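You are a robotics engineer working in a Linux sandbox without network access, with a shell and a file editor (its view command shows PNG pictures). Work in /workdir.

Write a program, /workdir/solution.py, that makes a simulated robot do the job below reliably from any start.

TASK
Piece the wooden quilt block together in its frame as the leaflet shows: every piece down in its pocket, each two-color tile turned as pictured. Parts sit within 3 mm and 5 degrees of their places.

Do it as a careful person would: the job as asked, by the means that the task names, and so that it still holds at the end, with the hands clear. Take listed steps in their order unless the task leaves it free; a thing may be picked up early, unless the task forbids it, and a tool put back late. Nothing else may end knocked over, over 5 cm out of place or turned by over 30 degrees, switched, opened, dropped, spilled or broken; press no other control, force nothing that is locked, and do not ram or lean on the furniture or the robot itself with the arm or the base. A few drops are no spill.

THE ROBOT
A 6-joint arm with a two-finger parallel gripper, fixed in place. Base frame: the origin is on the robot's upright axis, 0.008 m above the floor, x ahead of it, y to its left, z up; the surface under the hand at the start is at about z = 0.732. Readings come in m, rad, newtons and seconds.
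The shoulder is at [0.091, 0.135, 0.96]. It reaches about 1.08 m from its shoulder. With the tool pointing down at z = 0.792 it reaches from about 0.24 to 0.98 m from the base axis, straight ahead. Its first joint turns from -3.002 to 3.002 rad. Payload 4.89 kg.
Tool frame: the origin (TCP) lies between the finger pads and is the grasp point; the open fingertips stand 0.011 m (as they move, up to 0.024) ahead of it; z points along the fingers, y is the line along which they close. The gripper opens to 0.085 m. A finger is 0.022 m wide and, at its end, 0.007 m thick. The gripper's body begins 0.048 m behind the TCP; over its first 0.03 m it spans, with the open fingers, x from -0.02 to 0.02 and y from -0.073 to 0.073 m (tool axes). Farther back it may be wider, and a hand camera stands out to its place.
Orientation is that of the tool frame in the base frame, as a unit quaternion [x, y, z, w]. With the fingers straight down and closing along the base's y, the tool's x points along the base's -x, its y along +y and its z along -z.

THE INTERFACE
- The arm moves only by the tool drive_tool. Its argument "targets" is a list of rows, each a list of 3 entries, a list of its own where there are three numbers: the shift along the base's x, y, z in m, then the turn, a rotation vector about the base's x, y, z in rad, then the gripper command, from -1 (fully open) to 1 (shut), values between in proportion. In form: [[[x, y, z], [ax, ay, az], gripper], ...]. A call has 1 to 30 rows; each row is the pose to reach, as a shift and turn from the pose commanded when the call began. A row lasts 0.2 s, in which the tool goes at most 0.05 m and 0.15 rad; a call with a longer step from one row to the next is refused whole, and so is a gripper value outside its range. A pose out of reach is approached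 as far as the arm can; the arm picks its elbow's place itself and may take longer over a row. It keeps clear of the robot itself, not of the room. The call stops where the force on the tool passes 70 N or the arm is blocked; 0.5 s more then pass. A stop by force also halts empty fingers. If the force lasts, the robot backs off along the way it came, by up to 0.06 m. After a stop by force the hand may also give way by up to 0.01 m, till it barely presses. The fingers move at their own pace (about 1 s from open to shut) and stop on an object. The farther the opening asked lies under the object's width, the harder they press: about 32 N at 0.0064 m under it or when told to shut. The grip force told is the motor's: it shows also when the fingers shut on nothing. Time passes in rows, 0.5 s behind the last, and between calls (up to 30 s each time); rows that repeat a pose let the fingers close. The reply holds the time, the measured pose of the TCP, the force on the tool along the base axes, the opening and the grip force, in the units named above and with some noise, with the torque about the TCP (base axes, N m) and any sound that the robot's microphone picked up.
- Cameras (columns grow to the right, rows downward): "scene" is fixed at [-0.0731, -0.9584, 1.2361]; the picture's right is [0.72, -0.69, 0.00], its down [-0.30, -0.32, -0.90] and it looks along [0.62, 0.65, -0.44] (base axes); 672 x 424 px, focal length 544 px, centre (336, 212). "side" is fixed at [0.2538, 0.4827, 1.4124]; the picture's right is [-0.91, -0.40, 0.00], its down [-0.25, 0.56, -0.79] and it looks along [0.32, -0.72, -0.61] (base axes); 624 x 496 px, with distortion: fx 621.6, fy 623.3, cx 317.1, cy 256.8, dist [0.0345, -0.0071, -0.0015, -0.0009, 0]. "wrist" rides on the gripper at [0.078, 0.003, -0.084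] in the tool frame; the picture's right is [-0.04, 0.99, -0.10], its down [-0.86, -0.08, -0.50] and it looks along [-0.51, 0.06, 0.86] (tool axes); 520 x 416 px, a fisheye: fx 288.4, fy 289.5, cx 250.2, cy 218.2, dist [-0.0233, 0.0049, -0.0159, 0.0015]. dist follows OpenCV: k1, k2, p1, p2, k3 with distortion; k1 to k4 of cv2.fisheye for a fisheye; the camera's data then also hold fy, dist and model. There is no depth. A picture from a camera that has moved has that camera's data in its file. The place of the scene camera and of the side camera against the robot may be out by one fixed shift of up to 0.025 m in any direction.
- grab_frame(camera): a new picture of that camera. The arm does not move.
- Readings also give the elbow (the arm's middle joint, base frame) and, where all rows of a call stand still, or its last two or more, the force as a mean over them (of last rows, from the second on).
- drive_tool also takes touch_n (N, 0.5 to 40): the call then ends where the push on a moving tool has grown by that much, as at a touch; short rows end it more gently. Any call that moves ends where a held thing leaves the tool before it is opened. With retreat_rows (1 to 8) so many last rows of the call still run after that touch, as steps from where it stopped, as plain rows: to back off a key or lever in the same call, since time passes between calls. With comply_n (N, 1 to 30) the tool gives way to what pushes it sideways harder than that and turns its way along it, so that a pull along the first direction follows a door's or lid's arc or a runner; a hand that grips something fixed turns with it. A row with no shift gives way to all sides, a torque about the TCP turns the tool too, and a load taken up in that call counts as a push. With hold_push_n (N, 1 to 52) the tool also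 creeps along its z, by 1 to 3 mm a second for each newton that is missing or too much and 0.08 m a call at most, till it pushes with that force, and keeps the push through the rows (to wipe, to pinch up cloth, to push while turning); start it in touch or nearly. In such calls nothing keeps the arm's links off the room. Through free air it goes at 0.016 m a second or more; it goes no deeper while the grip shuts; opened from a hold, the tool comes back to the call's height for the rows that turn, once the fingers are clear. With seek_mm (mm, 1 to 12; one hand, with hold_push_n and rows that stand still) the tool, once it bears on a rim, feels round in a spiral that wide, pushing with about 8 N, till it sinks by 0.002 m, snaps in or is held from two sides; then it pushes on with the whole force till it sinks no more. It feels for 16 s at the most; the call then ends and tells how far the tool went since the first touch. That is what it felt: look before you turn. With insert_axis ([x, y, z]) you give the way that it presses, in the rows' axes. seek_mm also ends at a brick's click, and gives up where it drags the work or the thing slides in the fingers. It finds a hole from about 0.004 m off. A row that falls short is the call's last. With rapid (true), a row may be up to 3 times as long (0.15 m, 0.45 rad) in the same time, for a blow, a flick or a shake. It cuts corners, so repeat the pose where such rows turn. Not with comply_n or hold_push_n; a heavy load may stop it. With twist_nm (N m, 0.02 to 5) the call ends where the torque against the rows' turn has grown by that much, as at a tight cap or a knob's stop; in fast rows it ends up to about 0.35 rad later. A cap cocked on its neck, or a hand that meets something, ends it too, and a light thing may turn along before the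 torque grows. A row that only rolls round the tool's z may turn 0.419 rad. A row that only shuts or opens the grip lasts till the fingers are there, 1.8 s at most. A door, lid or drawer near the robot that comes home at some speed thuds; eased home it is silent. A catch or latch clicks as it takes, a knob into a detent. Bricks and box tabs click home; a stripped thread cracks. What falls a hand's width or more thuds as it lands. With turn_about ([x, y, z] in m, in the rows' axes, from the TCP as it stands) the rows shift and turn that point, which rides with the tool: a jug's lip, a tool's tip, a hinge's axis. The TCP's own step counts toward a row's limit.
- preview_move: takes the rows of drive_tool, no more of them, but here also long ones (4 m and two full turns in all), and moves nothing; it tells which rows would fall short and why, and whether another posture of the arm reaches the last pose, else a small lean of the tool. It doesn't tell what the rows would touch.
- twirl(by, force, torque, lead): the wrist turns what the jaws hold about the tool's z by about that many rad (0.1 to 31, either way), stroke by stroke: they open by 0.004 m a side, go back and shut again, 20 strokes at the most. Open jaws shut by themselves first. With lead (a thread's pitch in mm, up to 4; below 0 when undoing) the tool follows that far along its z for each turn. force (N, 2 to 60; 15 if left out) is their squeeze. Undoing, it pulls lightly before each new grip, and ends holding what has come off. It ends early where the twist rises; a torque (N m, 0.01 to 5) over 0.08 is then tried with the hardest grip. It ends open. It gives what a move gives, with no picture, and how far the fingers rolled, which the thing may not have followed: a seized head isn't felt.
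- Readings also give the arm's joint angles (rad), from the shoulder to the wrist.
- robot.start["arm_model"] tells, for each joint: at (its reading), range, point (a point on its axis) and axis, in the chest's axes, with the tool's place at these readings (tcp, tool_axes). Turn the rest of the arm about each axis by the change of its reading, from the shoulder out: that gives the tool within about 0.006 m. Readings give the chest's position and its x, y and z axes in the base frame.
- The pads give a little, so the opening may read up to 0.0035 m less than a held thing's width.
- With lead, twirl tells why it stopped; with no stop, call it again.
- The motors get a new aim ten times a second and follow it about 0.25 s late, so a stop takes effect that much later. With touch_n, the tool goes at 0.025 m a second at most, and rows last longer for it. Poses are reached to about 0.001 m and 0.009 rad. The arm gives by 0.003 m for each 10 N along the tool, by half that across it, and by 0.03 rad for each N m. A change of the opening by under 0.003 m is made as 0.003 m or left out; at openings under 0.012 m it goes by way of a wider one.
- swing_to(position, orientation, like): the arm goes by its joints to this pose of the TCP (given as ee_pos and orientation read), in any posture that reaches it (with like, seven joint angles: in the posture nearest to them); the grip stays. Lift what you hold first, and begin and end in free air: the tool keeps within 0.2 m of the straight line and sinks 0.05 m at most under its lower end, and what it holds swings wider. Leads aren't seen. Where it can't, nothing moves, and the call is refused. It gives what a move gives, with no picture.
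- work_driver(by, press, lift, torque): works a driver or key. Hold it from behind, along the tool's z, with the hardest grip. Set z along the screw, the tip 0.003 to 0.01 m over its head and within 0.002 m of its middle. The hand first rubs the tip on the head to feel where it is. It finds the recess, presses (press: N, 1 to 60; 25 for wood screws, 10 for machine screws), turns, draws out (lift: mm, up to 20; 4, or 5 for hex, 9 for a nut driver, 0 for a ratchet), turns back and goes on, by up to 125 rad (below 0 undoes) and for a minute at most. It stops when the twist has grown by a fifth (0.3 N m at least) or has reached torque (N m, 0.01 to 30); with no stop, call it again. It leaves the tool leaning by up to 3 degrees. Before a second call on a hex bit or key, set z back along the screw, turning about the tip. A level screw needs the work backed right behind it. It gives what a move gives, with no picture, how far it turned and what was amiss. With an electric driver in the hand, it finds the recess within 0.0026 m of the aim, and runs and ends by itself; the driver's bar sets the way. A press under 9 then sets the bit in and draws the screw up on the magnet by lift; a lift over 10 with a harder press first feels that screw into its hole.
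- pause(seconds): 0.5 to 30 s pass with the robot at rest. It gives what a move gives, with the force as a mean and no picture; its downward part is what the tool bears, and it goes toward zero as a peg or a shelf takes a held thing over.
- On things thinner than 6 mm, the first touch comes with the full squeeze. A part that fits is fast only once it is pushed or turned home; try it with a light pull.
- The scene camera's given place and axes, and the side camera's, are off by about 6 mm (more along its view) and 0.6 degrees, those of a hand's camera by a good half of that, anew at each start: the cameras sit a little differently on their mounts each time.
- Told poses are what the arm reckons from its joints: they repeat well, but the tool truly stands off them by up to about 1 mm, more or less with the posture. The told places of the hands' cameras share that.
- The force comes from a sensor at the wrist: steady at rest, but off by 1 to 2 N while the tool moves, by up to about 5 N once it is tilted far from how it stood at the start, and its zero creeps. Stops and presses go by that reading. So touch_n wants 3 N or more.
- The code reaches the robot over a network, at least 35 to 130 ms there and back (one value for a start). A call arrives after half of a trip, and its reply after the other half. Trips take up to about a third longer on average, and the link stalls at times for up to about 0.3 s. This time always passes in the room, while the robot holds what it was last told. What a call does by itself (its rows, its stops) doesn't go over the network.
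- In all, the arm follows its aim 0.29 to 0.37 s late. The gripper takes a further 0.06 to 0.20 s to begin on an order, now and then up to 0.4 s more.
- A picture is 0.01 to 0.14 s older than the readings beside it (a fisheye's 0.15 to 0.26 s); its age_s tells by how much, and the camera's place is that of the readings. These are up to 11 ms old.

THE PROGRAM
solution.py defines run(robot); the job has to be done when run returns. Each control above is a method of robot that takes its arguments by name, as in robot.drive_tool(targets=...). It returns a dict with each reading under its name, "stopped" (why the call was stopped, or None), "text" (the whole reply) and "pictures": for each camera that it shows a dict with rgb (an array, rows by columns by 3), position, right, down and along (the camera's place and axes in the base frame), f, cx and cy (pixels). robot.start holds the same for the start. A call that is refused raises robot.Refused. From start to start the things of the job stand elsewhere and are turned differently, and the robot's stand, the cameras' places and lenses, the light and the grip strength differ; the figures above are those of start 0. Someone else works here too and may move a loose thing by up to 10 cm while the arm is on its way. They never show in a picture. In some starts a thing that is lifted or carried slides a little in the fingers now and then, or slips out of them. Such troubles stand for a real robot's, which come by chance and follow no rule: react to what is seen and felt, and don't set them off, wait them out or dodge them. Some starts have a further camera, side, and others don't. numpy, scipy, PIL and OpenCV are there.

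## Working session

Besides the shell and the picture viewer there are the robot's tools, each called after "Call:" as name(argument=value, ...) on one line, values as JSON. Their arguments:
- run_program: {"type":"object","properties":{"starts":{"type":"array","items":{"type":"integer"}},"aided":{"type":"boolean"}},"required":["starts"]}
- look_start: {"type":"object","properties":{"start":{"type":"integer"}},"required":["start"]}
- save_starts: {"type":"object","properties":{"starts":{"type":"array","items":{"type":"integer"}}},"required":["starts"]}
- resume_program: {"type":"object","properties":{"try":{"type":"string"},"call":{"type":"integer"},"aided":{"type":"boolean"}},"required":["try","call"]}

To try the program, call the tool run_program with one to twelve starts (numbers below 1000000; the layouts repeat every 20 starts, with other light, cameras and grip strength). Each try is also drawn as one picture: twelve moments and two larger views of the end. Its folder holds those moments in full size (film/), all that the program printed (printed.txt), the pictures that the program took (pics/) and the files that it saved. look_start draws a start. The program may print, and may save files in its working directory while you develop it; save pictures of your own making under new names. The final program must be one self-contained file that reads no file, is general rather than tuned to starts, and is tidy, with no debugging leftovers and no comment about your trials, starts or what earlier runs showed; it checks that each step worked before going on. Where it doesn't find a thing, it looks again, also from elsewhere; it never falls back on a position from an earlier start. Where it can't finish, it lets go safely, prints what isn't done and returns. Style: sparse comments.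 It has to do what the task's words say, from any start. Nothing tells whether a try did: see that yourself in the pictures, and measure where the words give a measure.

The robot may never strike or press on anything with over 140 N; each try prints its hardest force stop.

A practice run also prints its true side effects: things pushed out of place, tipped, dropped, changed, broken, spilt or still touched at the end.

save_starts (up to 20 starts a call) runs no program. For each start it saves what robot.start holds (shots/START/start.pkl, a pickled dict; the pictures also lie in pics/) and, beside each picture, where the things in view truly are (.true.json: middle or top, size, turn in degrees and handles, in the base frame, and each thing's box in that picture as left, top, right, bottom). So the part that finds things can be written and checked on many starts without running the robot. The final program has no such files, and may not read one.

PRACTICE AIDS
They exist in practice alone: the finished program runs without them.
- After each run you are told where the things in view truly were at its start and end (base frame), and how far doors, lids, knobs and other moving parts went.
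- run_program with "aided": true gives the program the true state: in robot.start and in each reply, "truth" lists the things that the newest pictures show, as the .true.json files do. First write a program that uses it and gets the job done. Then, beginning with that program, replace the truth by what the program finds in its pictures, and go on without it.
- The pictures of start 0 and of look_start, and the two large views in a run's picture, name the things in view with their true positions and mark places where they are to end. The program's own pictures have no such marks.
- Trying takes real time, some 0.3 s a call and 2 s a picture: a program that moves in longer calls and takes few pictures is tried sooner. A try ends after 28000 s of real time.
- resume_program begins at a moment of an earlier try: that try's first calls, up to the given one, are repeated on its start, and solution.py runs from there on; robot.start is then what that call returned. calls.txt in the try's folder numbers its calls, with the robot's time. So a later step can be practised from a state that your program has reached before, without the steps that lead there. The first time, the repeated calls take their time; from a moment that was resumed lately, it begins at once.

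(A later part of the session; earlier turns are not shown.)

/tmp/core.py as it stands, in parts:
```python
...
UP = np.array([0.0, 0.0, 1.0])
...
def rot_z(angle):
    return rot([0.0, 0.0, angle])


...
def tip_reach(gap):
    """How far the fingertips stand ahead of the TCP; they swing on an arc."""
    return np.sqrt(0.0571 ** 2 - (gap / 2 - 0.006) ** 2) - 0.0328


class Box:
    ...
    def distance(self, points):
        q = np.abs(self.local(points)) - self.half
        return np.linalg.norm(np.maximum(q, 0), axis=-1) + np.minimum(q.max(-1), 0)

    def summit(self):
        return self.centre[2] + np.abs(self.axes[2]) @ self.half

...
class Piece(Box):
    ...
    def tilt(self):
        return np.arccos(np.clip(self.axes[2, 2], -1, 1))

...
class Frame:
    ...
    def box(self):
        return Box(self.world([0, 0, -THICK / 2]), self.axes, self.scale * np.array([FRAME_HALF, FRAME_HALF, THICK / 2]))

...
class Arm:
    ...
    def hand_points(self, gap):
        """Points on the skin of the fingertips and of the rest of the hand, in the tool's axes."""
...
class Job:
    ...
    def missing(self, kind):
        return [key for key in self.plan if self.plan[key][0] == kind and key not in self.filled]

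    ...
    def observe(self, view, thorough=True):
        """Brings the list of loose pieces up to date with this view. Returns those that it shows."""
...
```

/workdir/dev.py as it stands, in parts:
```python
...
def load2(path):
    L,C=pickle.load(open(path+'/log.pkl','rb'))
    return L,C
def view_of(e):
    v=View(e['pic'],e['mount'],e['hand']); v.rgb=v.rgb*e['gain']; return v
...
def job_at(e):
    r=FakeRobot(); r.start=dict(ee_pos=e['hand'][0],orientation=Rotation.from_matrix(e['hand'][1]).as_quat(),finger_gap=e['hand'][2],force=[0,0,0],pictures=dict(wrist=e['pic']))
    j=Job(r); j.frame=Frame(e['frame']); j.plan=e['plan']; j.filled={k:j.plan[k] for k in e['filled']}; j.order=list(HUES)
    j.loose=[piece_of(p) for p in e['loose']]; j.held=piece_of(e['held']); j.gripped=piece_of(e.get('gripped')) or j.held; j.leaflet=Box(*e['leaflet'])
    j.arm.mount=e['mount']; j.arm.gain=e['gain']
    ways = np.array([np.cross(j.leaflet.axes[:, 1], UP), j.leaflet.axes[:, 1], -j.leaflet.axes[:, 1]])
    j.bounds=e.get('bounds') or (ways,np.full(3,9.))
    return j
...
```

View /tmp/a.png

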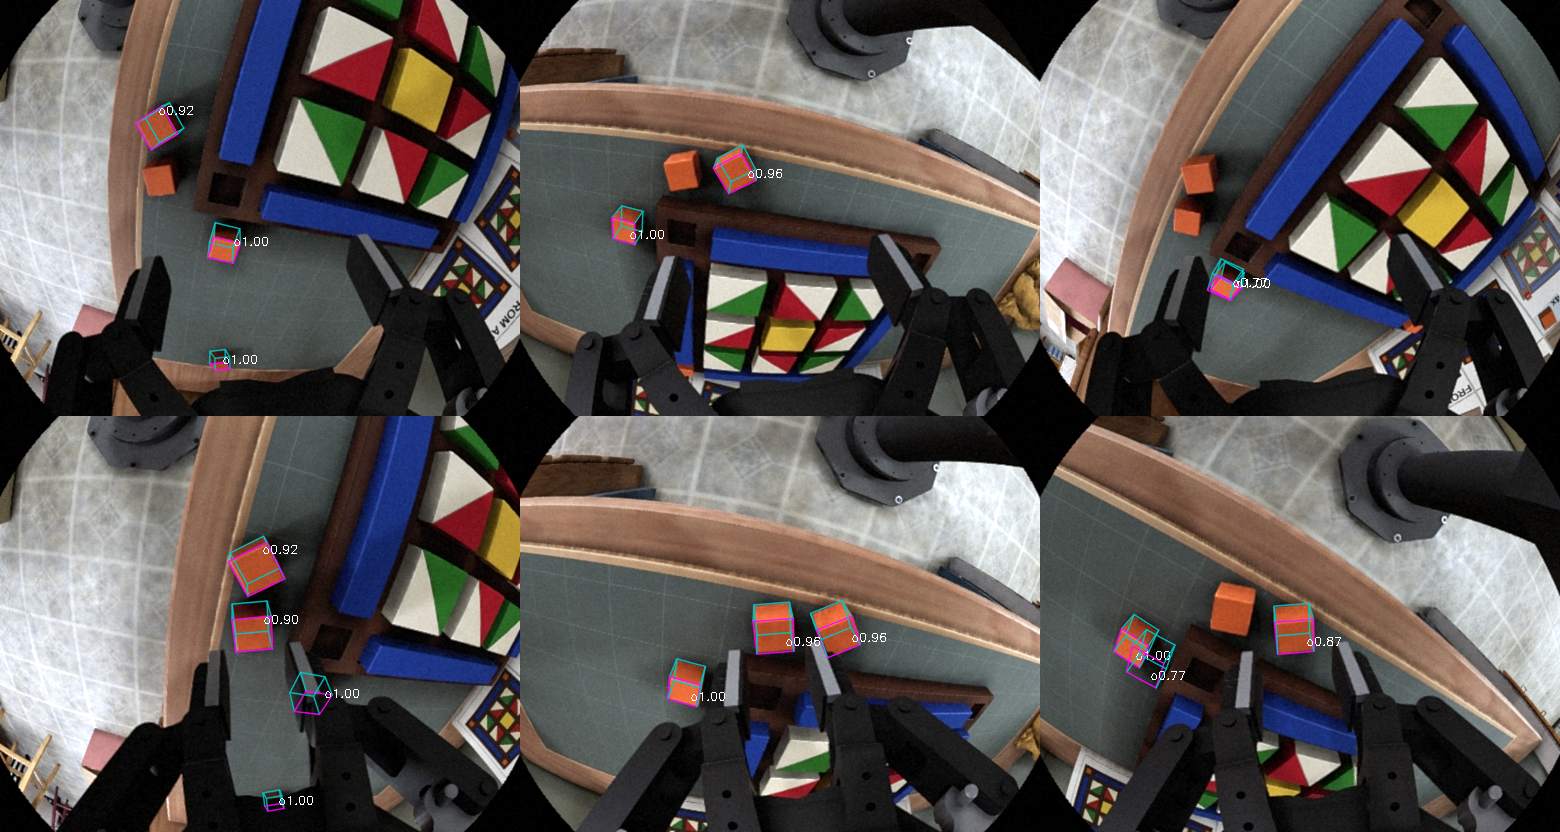

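```bash
cd /workdir && cat > t24.py <<'E'
from dev import *
L,C=load2('runs/009_start36')
for i,c in ((141,482),(160,540),(167,558)):
    e=L[i]; j=job_at(L[i+1]); o=next(o for n,k,o in C if n==c)
    pos=np.array(o['ee_pos']); ax=Rotation.from_quat(o['orientation']).as_matrix()
    tips=pos+j.arm.hand_points(o['finger_gap'])[0]@ax.T
    print(i,'gap',o['finger_gap'],'tip z over top',1000*(tips[:,2].min()-j.frame.top),'frame dist',1000*j.frame.box().distance(tips*[1,1,0]+UP*(j.frame.top-.01)).min())
    for t in e['truth']:
        if t['name'].startswith('orange') or 'frame' in t['name']: print('   ',t['name'],1000*(np.array(t['centre'])-pos)@ax,t['size'],t.get('turn'),t.get('tilt'))
    for p in j.loose: print('   est',1000*(p.centre-pos)@ax)
    print('   frame',1000*(j.frame.box().centre-pos)@ax,np.degrees(j.frame.yaw),j.frame.box().half*2)
om,os_,ot=core.match_piece,core.settle_piece,core.fit_tumbled
def m(*a):
    r=om(*a); print('  match',a[1],r[0],r[1].centre); return r
def s(*a):
    r=os_(*a); print('  settle',r.quality,r.centre,np.degrees(r.tilt())); return r
def t(*a):
    r=ot(*a); print('  tumbled',r.quality,r.centre,np.degrees(r.tilt())); return r
core.match_piece,core.settle_piece,core.fit_tumbled=m,s,t
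for i in (166,):
    e=L[i]; v=view_of(e); j=job_at(e); print(i,j.missing('orange'),[(p.kind,p.centre,p.quality) for p in j.loose])
    print([(p.centre,p.quality) for p in j.observe(v)])
E
python t24.py
```

```text
141 gap 0.028 tip z over top -5.511173836532213 frame dist 2.6670998458045716
    quilt frame [ 60.9126 183.0133  26.9381] [0.26, 0.26, 0.02] None 0
    orange corner block [37.2437  4.5625 27.2463] [0.021, 0.021, 0.02] None 0
    orange corner block [-60.4113  38.081   27.3162] [0.021, 0.021, 0.02] None 0
    orange corner block [ 1.4555 -0.3572 27.2988] [0.021, 0.021, 0.02] None 0
   est [-61.7779  38.5452  29.5428]
   est [-254.9227    7.794    29.1175]
   est [36.7626  4.6536 29.0666]
   est [ 0.6294 -0.1013 28.2293]
   frame [ 60.6378 182.998   27.8683] -5.051660040478918 [0.2599 0.2599 0.0199]
160 gap 0.0283 tip z over top -5.413144886842303 frame dist 8.97649520094515
    quilt frame [-183.1121   59.1596   27.2086] [0.26, 0.26, 0.02] None 0
    orange corner block [-3.7581 37.8746 27.4773] [0.021, 0.021, 0.02] None 0
    orange corner block [-37.3771 -61.1995  27.1989] [0.021, 0.021, 0.02] None 0
    orange corner block [ 0.6492  0.921  27.4033] [0.021, 0.021, 0.02] None 0
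   est [-39.1441 -62.7762  29.7512]
   est [-4.7584 36.9439 29.5982]
   est [ 0.2181  0.2986 28.3272]
   frame [-183.1066   58.7663   28.1338] -5.021188039609071 [0.2599 0.2599 0.0199]
167 gap 0.0347 tip z over top -5.164952534243095 frame dist 9.030881342013352
    quilt frame [-175.6942  -37.527    27.8167] [0.26, 0.26, 0.02] None 0
    orange corner block [-0.2295  1.1204 27.0999] [0.021, 0.021, 0.02] None 0
    orange corner block [   1.6265 -102.9639   27.2084] [0.021, 0.021, 0.02] None 0
    orange corner block [ 16.9875 -31.7669  27.0703] [0.021, 0.021, 0.02] None 0
   est [   0.0438 -104.5434   29.7999]
   est [ -3.6112 -87.2917  13.6357]
   est [ 0.0835  0.7543 28.0216]
   frame [-175.4303  -37.8456   28.7386] -5.02630322009484 [0.2599 0.2599 0.0199]
166 [(-2, -2), (-2, 2), (2, 2)] [('orange', array([ 0.3872, -0.4045,  0.7604]), np.float64(1.0)), ('orange', array([ 0.3317, -0.3153,  0.7605]), np.float64(1.0)), ('orange', array([ 0.335 , -0.3526,  0.7617]), np.float64(1.0))]
  match orange 0.54611576 [ 0.3865 -0.4109  0.7621]
  match orange 0.46308467 [ 0.3825 -0.3909  0.7781]
  match orange 0.3915445 [ 0.3774 -0.3761  0.7921]
  settle 0.39278283624938043 [ 0.3854 -0.4133  0.7608] 4.353408482428142e-06
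  settle 0.8888888955116272 [ 0.381  -0.388   0.7766] 3.7746600579862477
  settle 0.5648708549039116 [ 0.3752 -0.3749  0.7924] 1.3336370687868338e-05
  match orange 0.5071995 [ 0.3343 -0.3589  0.7621]
  match orange 0.42400384 [ 0.3353 -0.3488  0.7781]
  match orange 0.3557849 [ 0.3346 -0.3402  0.7921]
  settle 0.42999470233917236 [ 0.3345 -0.3612  0.761 ] 9.900192371884318
  settle 0.17530524730682373 [ 0.3326 -0.3519  0.7773] 2.091309789151873e-06
  settle 0.09789497511727469 [ 0.3342 -0.3435  0.7914] 2.4148365394514667e-06
  tumbled 0.5347222040096918 [ 0.3332 -0.3491  0.7702] 15.85881096112689
[(array([ 0.3308, -0.3168,  0.7602]), np.float64(0.9159829020500183)), (array([ 0.381 , -0.388 ,  0.7766]), np.float64(0.7698003646549606))]
```

```bash
cd /workdir && cat > t25.py <<'E'
from dev import *
rows=[]
first=True
for run in sorted(glob.glob('runs/00[6789]_start*')):
    L,C=load2(run); Cd={n:(k,o) for n,k,o in C}
    for l in open(run+'/notes.txt'):
        ok='  gap ' in l
        if not ok and 'met something beside' not in l: continue
        c=int(l.split()[1][1:])-ok; i=int(l.split()[2][1:])
        if c not in Cd or 'touch_n' not in Cd[c][0]: c-=1
        if c not in Cd: continue
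        o=Cd[c][1]; pos=np.array(o['ee_pos']); ax=Rotation.from_quat(o['orientation']).as_matrix(); gap=o['finger_gap']
        T=L[i]['truth']
        if first: print(T[1]); first=False
        best=(99,None)
        for t in T:
            if t.get('tilt',0)%90>3 or 'size' not in t: continue
            if not any(w in t['name'] for w in ('frame','tile','strip','block')): continue
            b=Box(t['centre'],rot_z(np.radians(t['yaw'])),np.array(t['size'])/2)
            if b.distance(pos+ax@[0,0,tip_reach(gap)])<0.001: continue
            if b.summit()<pos[2]-tip_reach(gap)+.002: continue
            for th in np.arange(0,20,.25):
                P=pos+np.array([(x,s*(gap/2+th/1000),tip_reach(gap)) for x in np.linspace(-.011,.011,23) for s in (-1,1)])@ax.T
                P[:,2]=b.centre[2]
                d=b.distance(P)
                if d.min()<0:
                    if th<best[0]: best=(th,t['name'],np.linspace(-11,11,23)[d.argmin()//2],1000*(b.summit()-pos[2]+tip_reach(gap)))
                    break
        if best[1] or o['stopped']: rows.append((best[0],run[5:],i,ok,bool(o['stopped']),best[1:],o['force']))
for r in sorted(rows,key=lambda r:r[0]): print(r)
E
python t25.py
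```

```text
{'name': 'yellow middle tile', 'centre': [0.583, 0.0, 0.751], 'size': [0.043, 0.043, 0.018], 'yaw': -58.0, 'tilt': 0, 'foot_top_z': [0.742, 0.76]}
(np.float64(4.0), '009_start36', 73, True, False, ('red and cream tile', np.float64(11.0), np.float64(4.89475311866764)), [-1.0, -0.6, 0.3])
(np.float64(5.5), '009_start36', 167, False, True, ('orange corner block', np.float64(11.0), np.float64(6.060588810340432)), [-0.9, -0.6, 0.7])
(np.float64(7.5), '007_start10', 142, False, True, ('blue border strip', np.float64(11.0), np.float64(6.078659365695647)), [-1.1, 0.2, -0.4])
(np.float64(7.75), '006_start1', 146, False, True, ('red and cream tile', np.float64(-11.0), np.float64(6.248649230960371)), [-0.1, -0.3, 0.2])
(np.float64(8.5), '007_start10', 118, False, True, ('blue border strip', np.float64(11.0), np.float64(4.978659365695657)), [0.1, 0.1, 0.8])
(np.float64(8.5), '007_start10', 149, True, False, ('blue border strip', np.float64(10.0), np.float64(4.478659365695601)), [-0.7, 1.1, 4.7])
(np.float64(8.75), '006_start2', 90, False, True, ('yellow middle tile', np.float64(-11.0), np.float64(6.1385952902363385)), [0.6, 0.5, 0.4])
(np.float64(8.75), '007_start8', 136, False, True, ('blue border strip', np.float64(11.0), np.float64(4.441009027124944)), [-0.1, 0.9, 2.0])
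(np.float64(9.0), '007_start10', 134, False, True, ('blue border strip', np.float64(11.0), np.float64(4.429704580866167)), [0.1, 0.1, 0.4])
(np.float64(9.25), '007_start10', 110, False, True, ('blue border strip', np.float64(11.0), np.float64(3.6712980194363585)), [-0.9, -0.4, 0.8])
(np.float64(9.25), '007_start8', 122, False, True, ('blue border strip', np.float64(11.0), np.float64(5.056861896861248)), [-0.2, 0.9, 2.0])
(np.float64(9.5), '007_start8', 161, False, True, ('blue border strip', np.float64(11.0), np.float64(8.471298019436386)), [0.0, 1.8, 2.3])
(np.float64(9.75), '007_start8', 129, False, True, ('blue border strip', np.float64(10.0), np.float64(5.756861896861171)), [0.1, 1.1, 0.9])
(np.float64(9.75), '009_start25', 67, True, False, ('quilt frame', np.float64(11.0), np.float64(11.243999679965865)), [0.2, 0.1, -0.2])
(np.float64(10.0), '009_start36', 141, False, True, ('quilt frame', np.float64(-11.0), np.float64(6.436802173451599)), [-1.1, 0.0, 1.2])
(np.float64(10.0), '009_start39', 135, True, True, ('blue border strip', np.float64(-9.0), np.float64(4.923077314264231)), [-0.5, 0.5, 0.7])
(np.float64(10.25), '006_start2', 104, False, True, ('red and cream tile', np.float64(11.0), np.float64(6.218563694040926)), [-0.2, 0.1, 0.9])
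(np.float64(10.25), '009_start28', 104, False, True, ('green and cream tile', np.float64(11.0), np.float64(5.411902458758639)), [0.4, 1.1, 1.3])
(np.float64(10.5), '009_start32', 158, True, False, ('red and cream tile', np.float64(11.0), np.float64(4.19962521921987)), [-0.4, 0.2, -0.5])
(np.float64(10.5), '009_start36', 160, False, True, ('orange corner block', np.float64(2.0), np.float64(6.315374014510447)), [-0.6, -0.8, 1.0])
(np.float64(10.75), '007_start8', 168, True, False, ('blue border strip', np.float64(11.0), np.float64(6.95686189686115)), [0.1, 1.8, 2.2])
(np.float64(10.75), '009_start25', 74, True, False, ('quilt frame', np.float64(11.0), np.float64(11.608141006407203)), [-0.3, -0.2, -0.1])
(np.float64(10.75), '009_start25', 187, True, True, ('green and cream tile', np.float64(11.0), np.float64(6.50814100640721)), [0.0, 0.2, -0.3])
(np.float64(11.25), '007_start8', 153, False, True, ('blue border strip', np.float64(11.0), np.float64(5.456861896861204)), [0.8, 1.0, 0.5])
(np.float64(11.5), '008_start11', 87, True, True, ('orange corner block', np.float64(-5.0), np.float64(7.348649230960361)), [0.2, 0.9, 0.7])
(np.float64(11.5), '009_start36', 47, True, False, ('green and cream tile', np.float64(-3.0), np.float64(9.628770648762073)), [-0.3, -0.4, 0.6])
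(np.float64(12.0), '006_start19', 149, False, True, ('green and cream tile', np.float64(11.0), np.float64(8.550573695241509)), [-0.1, 0.3, 1.3])
(np.float64(12.0), '006_start7', 62, True, False, ('blue border strip', np.float64(-11.0), np.float64(9.753970578833176)), [-0.3, -0.3, -0.1])
(np.float64(12.0), '008_start14', 60, True, True, ('blue border strip', np.float64(11.0), np.float64(6.894215128858794)), [-0.7, -0.2, 0.2])
(np.float64(12.25), '009_start28', 23, True, False, ('quilt frame', np.float64(11.0), np.float64(8.022852169317641)), [-0.6, 0.5, 0.2])
(np.float64(12.25), '009_start36', 40, True, True, ('green and cream tile', np.float64(-3.0), np.float64(7.991650192416606)), [-0.3, -0.8, 0.1])
(np.float64(12.5), '008_start14', 14, True, False, ('quilt frame', np.float64(-11.0), np.float64(8.25457726806214)), [-0.7, 0.3, 0.0])
(np.float64(12.5), '008_start7', 69, True, False, ('blue border strip', np.float64(-11.0), np.float64(9.753970578833176)), [-0.7, -0.3, -0.8])
(np.float64(12.75), '007_start9', 88, True, False, ('orange corner block', np.float64(0.0), np.float64(10.320955247580809)), [0.8, 0.3, 0.8])
(np.float64(12.75), '008_start1', 64, True, False, ('blue border strip', np.float64(11.0), np.float64(9.730438156416408)), [-0.3, -0.9, 0.7])
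(np.float64(12.75), '008_start17', 89, True, False, ('quilt frame', np.float64(11.0), np.float64(10.5539705788332)), [-0.2, 0.5, 0.5])
(np.float64(13.0), '008_start1', 92, True, False, ('quilt frame', np.float64(11.0), np.float64(9.278757068476667)), [-0.1, -2.9, 2.6])
(np.float64(13.0), '008_start15', 72, True, False, ('blue border strip', np.float64(-11.0), np.float64(10.05624411878641)), [0.0, 0.2, 0.4])
(np.float64(13.0), '009_start32', 87, True, False, ('blue border strip', np.float64(11.0), np.float64(9.38077795100739)), [1.4, 1.1, 1.1])
(np.float64(13.25), '007_start6', 99, True, False, ('quilt frame', np.float64(8.0), np.float64(8.620598890051088)), [-0.4, -1.7, 2.2])
(np.float64(13.25), '007_start8', 24, True, False, ('quilt frame', np.float64(11.0), np.float64(7.549786324352742)), [0.0, 0.0, 0.8])
(np.float64(13.5), '008_start18', 13, True, False, ('red and cream tile', np.float64(3.0), np.float64(6.958626554647754)), [0.0, 0.7, 0.0])
(np.float64(13.5), '009_start36', 198, True, False, ('quilt frame', np.float64(11.0), np.float64(10.395714756986605)), [-0.6, -1.2, 0.7])
(np.float64(13.75), '009_start20', 100, False, True, ('green and cream tile', np.float64(9.0), np.float64(4.707486131531436)), [0.2, 2.3, 2.0])
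(np.float64(14.0), '006_start1', 85, True, False, ('blue border strip', np.float64(11.0), np.float64(10.344901816638684)), [-0.3, -0.5, 0.6])
(np.float64(14.0), '006_start7', 25, True, False, ('red and cream tile', np.float64(8.0), np.float64(8.517864226642205)), [-1.0, 0.0, 0.9])
(np.float64(14.0), '007_start2', 60, True, False, ('blue border strip', np.float64(11.0), np.float64(9.481580611442366)), [-0.2, -0.4, 0.3])
(np.float64(14.0), '008_start17', 64, True, False, ('blue border strip', np.float64(11.0), np.float64(10.317816334913118)), [0.1, 0.1, -0.6])
(np.float64(14.0), '008_start7', 19, True, False, ('red and cream tile', np.float64(8.0), np.float64(9.01786422664215)), [-0.5, 0.1, 0.3])
(np.float64(14.25), '008_start18', 65, True, False, ('blue border strip', np.float64(11.0), np.float64(8.569332080915627)), [0.2, 0.0, 1.0])
(np.float64(14.5), '007_start4', 62, True, False, ('blue border strip', np.float64(6.0), np.float64(9.117523958281922)), [-0.8, -0.3, 0.0])
(np.float64(14.5), '009_start20', 114, False, True, ('green and cream tile', np.float64(-3.0), np.float64(4.55624411878635)), [1.3, 1.7, 2.0])
(np.float64(14.75), '007_start10', 33, True, False, ('quilt frame', np.float64(-11.0), np.float64(7.5947531186676756)), [-0.3, -0.1, 0.6])
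(np.float64(14.75), '009_start20', 107, False, True, ('red and cream tile', np.float64(3.0), np.float64(4.725592597685638)), [0.5, 1.7, 1.9])
(np.float64(14.75), '009_start36', 174, True, False, ('quilt frame', np.float64(-11.0), np.float64(10.798904282642269)), [-0.5, -0.6, 0.1])
(np.float64(15.25), '006_start19', 70, True, False, ('blue border strip', np.float64(-11.0), np.float64(11.190802816176856)), [0.3, 0.5, 0.5])
(np.float64(15.25), '009_start20', 86, False, True, ('green and cream tile', np.float64(11.0), np.float64(4.6789398972554785)), [1.4, 2.3, 2.4])
(np.float64(15.25), '009_start20', 121, False, True, ('red and cream tile', np.float64(-4.0), np.float64(4.856244118786317)), [0.6, 1.4, 1.9])
(np.float64(15.25), '009_start36', 153, True, False, ('quilt frame', np.float64(-11.0), np.float64(10.356848282014685)), [-0.7, -0.4, 0.6])
(np.float64(15.75), '007_start6', 15, True, False, ('green and cream tile', np.float64(10.0), np.float64(8.371987647193137)), [0.0, -1.3, 0.3])
(np.float64(15.75), '009_start20', 93, False, True, ('green and cream tile', np.float64(11.0), np.float64(4.856244118786317)), [0.2, 1.6, 2.0])
(np.float64(15.75), '009_start20', 129, False, True, ('green and cream tile', np.float64(-11.0), np.float64(3.0782537863668775)), [0.3, 2.2, 2.3])
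(np.float64(16.0), '008_start13', 34, True, False, ('red and cream tile', np.float64(-11.0), np.float64(7.63710518325738)), [-0.4, 0.1, 0.2])
(np.float64(16.0), '008_start18', 18, True, False, ('green and cream tile', np.float64(-11.0), np.float64(6.658626554647787)), [0.5, 0.7, 0.1])
(np.float64(16.25), '007_start6', 25, True, False, ('green and cream tile', np.float64(5.0), np.float64(7.585026639140686)), [-0.3, -0.2, 0.5])
(np.float64(16.25), '008_start1', 44, True, False, ('quilt frame', np.float64(11.0), np.float64(8.722852169317674)), [0.2, 0.0, 0.6])
(np.float64(16.25), '009_start20', 79, False, True, ('green and cream tile', np.float64(11.0), np.float64(4.478253786366945)), [0.6, 2.1, 2.1])
(np.float64(16.25), '009_start25', 124, True, False, ('blue border strip', np.float64(-11.0), np.float64(12.160588810340426)), [0.1, 0.3, -0.3])
(np.float64(16.25), '009_start39', 92, True, False, ('blue border strip', np.float64(11.0), np.float64(9.007486131531406)), [0.1, 0.0, 0.0])
(np.float64(16.5), '006_start1', 45, True, False, ('quilt frame', np.float64(11.0), np.float64(8.307699056316883)), [-0.3, 0.1, 0.5])
(np.float64(16.5), '008_start14', 92, True, False, ('quilt frame', np.float64(11.0), np.float64(8.70748613153155)), [-0.1, -0.2, -0.5])
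(np.float64(16.5), '009_start28', 126, True, False, ('quilt frame', np.float64(-11.0), np.float64(8.959678022621583)), [0.6, 0.3, 1.3])
(np.float64(16.5), '009_start36', 13, True, False, ('green and cream tile', np.float64(11.0), np.float64(9.094753118667622)), [-0.5, -0.5, -0.5])
(np.float64(16.75), '007_start4', 27, True, False, ('green and cream tile', np.float64(11.0), np.float64(6.856882238739738)), [-0.1, -0.3, 0.0])
(np.float64(16.75), '009_start28', 121, True, False, ('quilt frame', np.float64(-11.0), np.float64(9.159678022621561)), [0.8, 0.6, 0.9])
(np.float64(17.25), '008_start13', 64, True, False, ('blue border strip', np.float64(-11.0), np.float64(9.369332080915651)), [0.3, 0.0, 0.9])
(np.float64(17.5), '007_start8', 84, True, False, ('quilt frame', np.float64(-11.0), np.float64(9.149977698479049)), [-0.1, 0.4, 1.2])
(np.float64(18.0), '007_start8', 79, True, False, ('quilt frame', np.float64(-11.0), np.float64(8.916909216385063)), [0.5, 1.0, 0.3])
(np.float64(18.25), '009_start20', 19, True, False, ('quilt frame', np.float64(11.0), np.float64(7.815527279614348)), [0.2, 1.2, 0.7])
(np.float64(18.5), '006_start7', 70, True, False, ('blue border strip', np.float64(11.0), np.float64(9.640231084462817)), [0.1, -0.5, -0.4])
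(np.float64(18.75), '008_start7', 89, True, False, ('orange corner block', np.float64(11.0), np.float64(9.48077795100738)), [-0.6, -0.5, -0.7])
(np.float64(19.0), '007_start10', 98, True, False, ('quilt frame', np.float64(11.0), np.float64(11.348649230960364)), [-0.6, -0.8, 1.2])
(np.float64(19.0), '007_start9', 63, True, False, ('blue border strip', np.float64(-11.0), np.float64(10.067432373432002)), [0.1, 1.4, 0.7])
(np.float64(19.0), '009_start32', 82, True, False, ('orange corner block', np.float64(-11.0), np.float64(9.680777951007357)), [0.6, 0.7, 0.3])
(np.float64(19.25), '008_start7', 79, True, False, ('blue border strip', np.float64(11.0), np.float64(9.46933208091564)), [-0.4, -0.5, -0.4])
(np.float64(19.5), '009_start32', 99, True, False, ('blue border strip', np.float64(11.0), np.float64(9.360588810340403)), [-0.4, 0.9, -0.1])
```

```bash
cd /workdir && cat > t26.py <<'E'
from dev import *
import re
for run in sorted(glob.glob(sys.argv[1])):
    L,C=load2(run); Cd={n:(k,o) for n,k,o in C}
    out=[]
    for n,k,o in C:
        r=k['targets']
        if len(r)==3 and 'touch_n' not in k and r[0][2]<.99 and n-1 in Cd and Cd[n-1][0]['targets'][0][2]>.99 and Cd[n-1][0].get('touch_n')==5:
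            f0=np.array(Cd[n-1][1]['force']); f=np.array(o['force']); f1=np.array(Cd[n+1][1]['force'])
            out.append('%.0f/%.0f'%(np.hypot(*(f0-f1)[:2]),np.hypot(*(f-f1)[:2])))
    print(run[5:],'%.2f'%L[-1]['frame'][4],' '.join(out))
E
python t26.py 'runs/008_start*'; grep -h "held" runs/00[6789]*/notes.txt | python -c "
import sys,re,numpy as np
z=[float(re.search(r'\[(.*?)\]',l).group(1).split()[2]) for l in sys.stdin if '  held [' in l]
print(np.histogram(z,[-9,-1,1,2,3,4,5,6,7,8,9,20]))"
```

```text
008_start1 0.97 0/0 0/0 1/2 1/2 1/3 1/2 0/2 0/2 0/1 1/2 0/1 0/2 1/2 1/2 0/2 1/3 1/2
008_start11 0.95 1/1 0/2 1/1 1/0 0/2 1/2 1/3 0/2 1/2 0/3 0/3 1/2 0/2 1/2 0/2 0/2 0/2
008_start13 0.98 1/1 1/3 1/2 1/3 0/0 1/0 1/3 0/2 1/2 1/2 0/3 1/2 1/2 1/2 1/2 0/2 0/2
008_start14 0.97 1/1 1/2 0/1 1/1 1/1 1/3 0/2 1/3 1/0 0/3 0/3 1/2 0/2 0/3 0/2
008_start15 0.93 1/0 1/0 1/3 0/2 0/2 1/2 0/2 0/2 0/2 0/2 1/3 0/3 0/3 1/2 0/3 1/3 0/2
008_start17 0.99 1/1 0/2 0/0 1/0 0/3 0/1 1/3 1/2 0/3 1/2 0/3 1/3 0/3 0/2 1/3 0/2 0/2
008_start18 0.98 1/0 0/2 0/1 0/0 1/1 1/1 1/1 0/1 1/1 0/2 0/2 0/2 1/3 0/0 1/0 1/2 2/1
008_start7 1.00 1/1 0/0 0/2 0/2 0/2 1/2 1/3 1/1 0/1 0/2 1/2 1/3 1/3 0/3 0/2 0/2 1/2
(array([ 41, 654,  45,  36,  13,  13,   6,   6,   3,   2,  15]), array([-9, -1,  1,  2,  3,  4,  5,  6,  7,  8,  9, 20]))
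```

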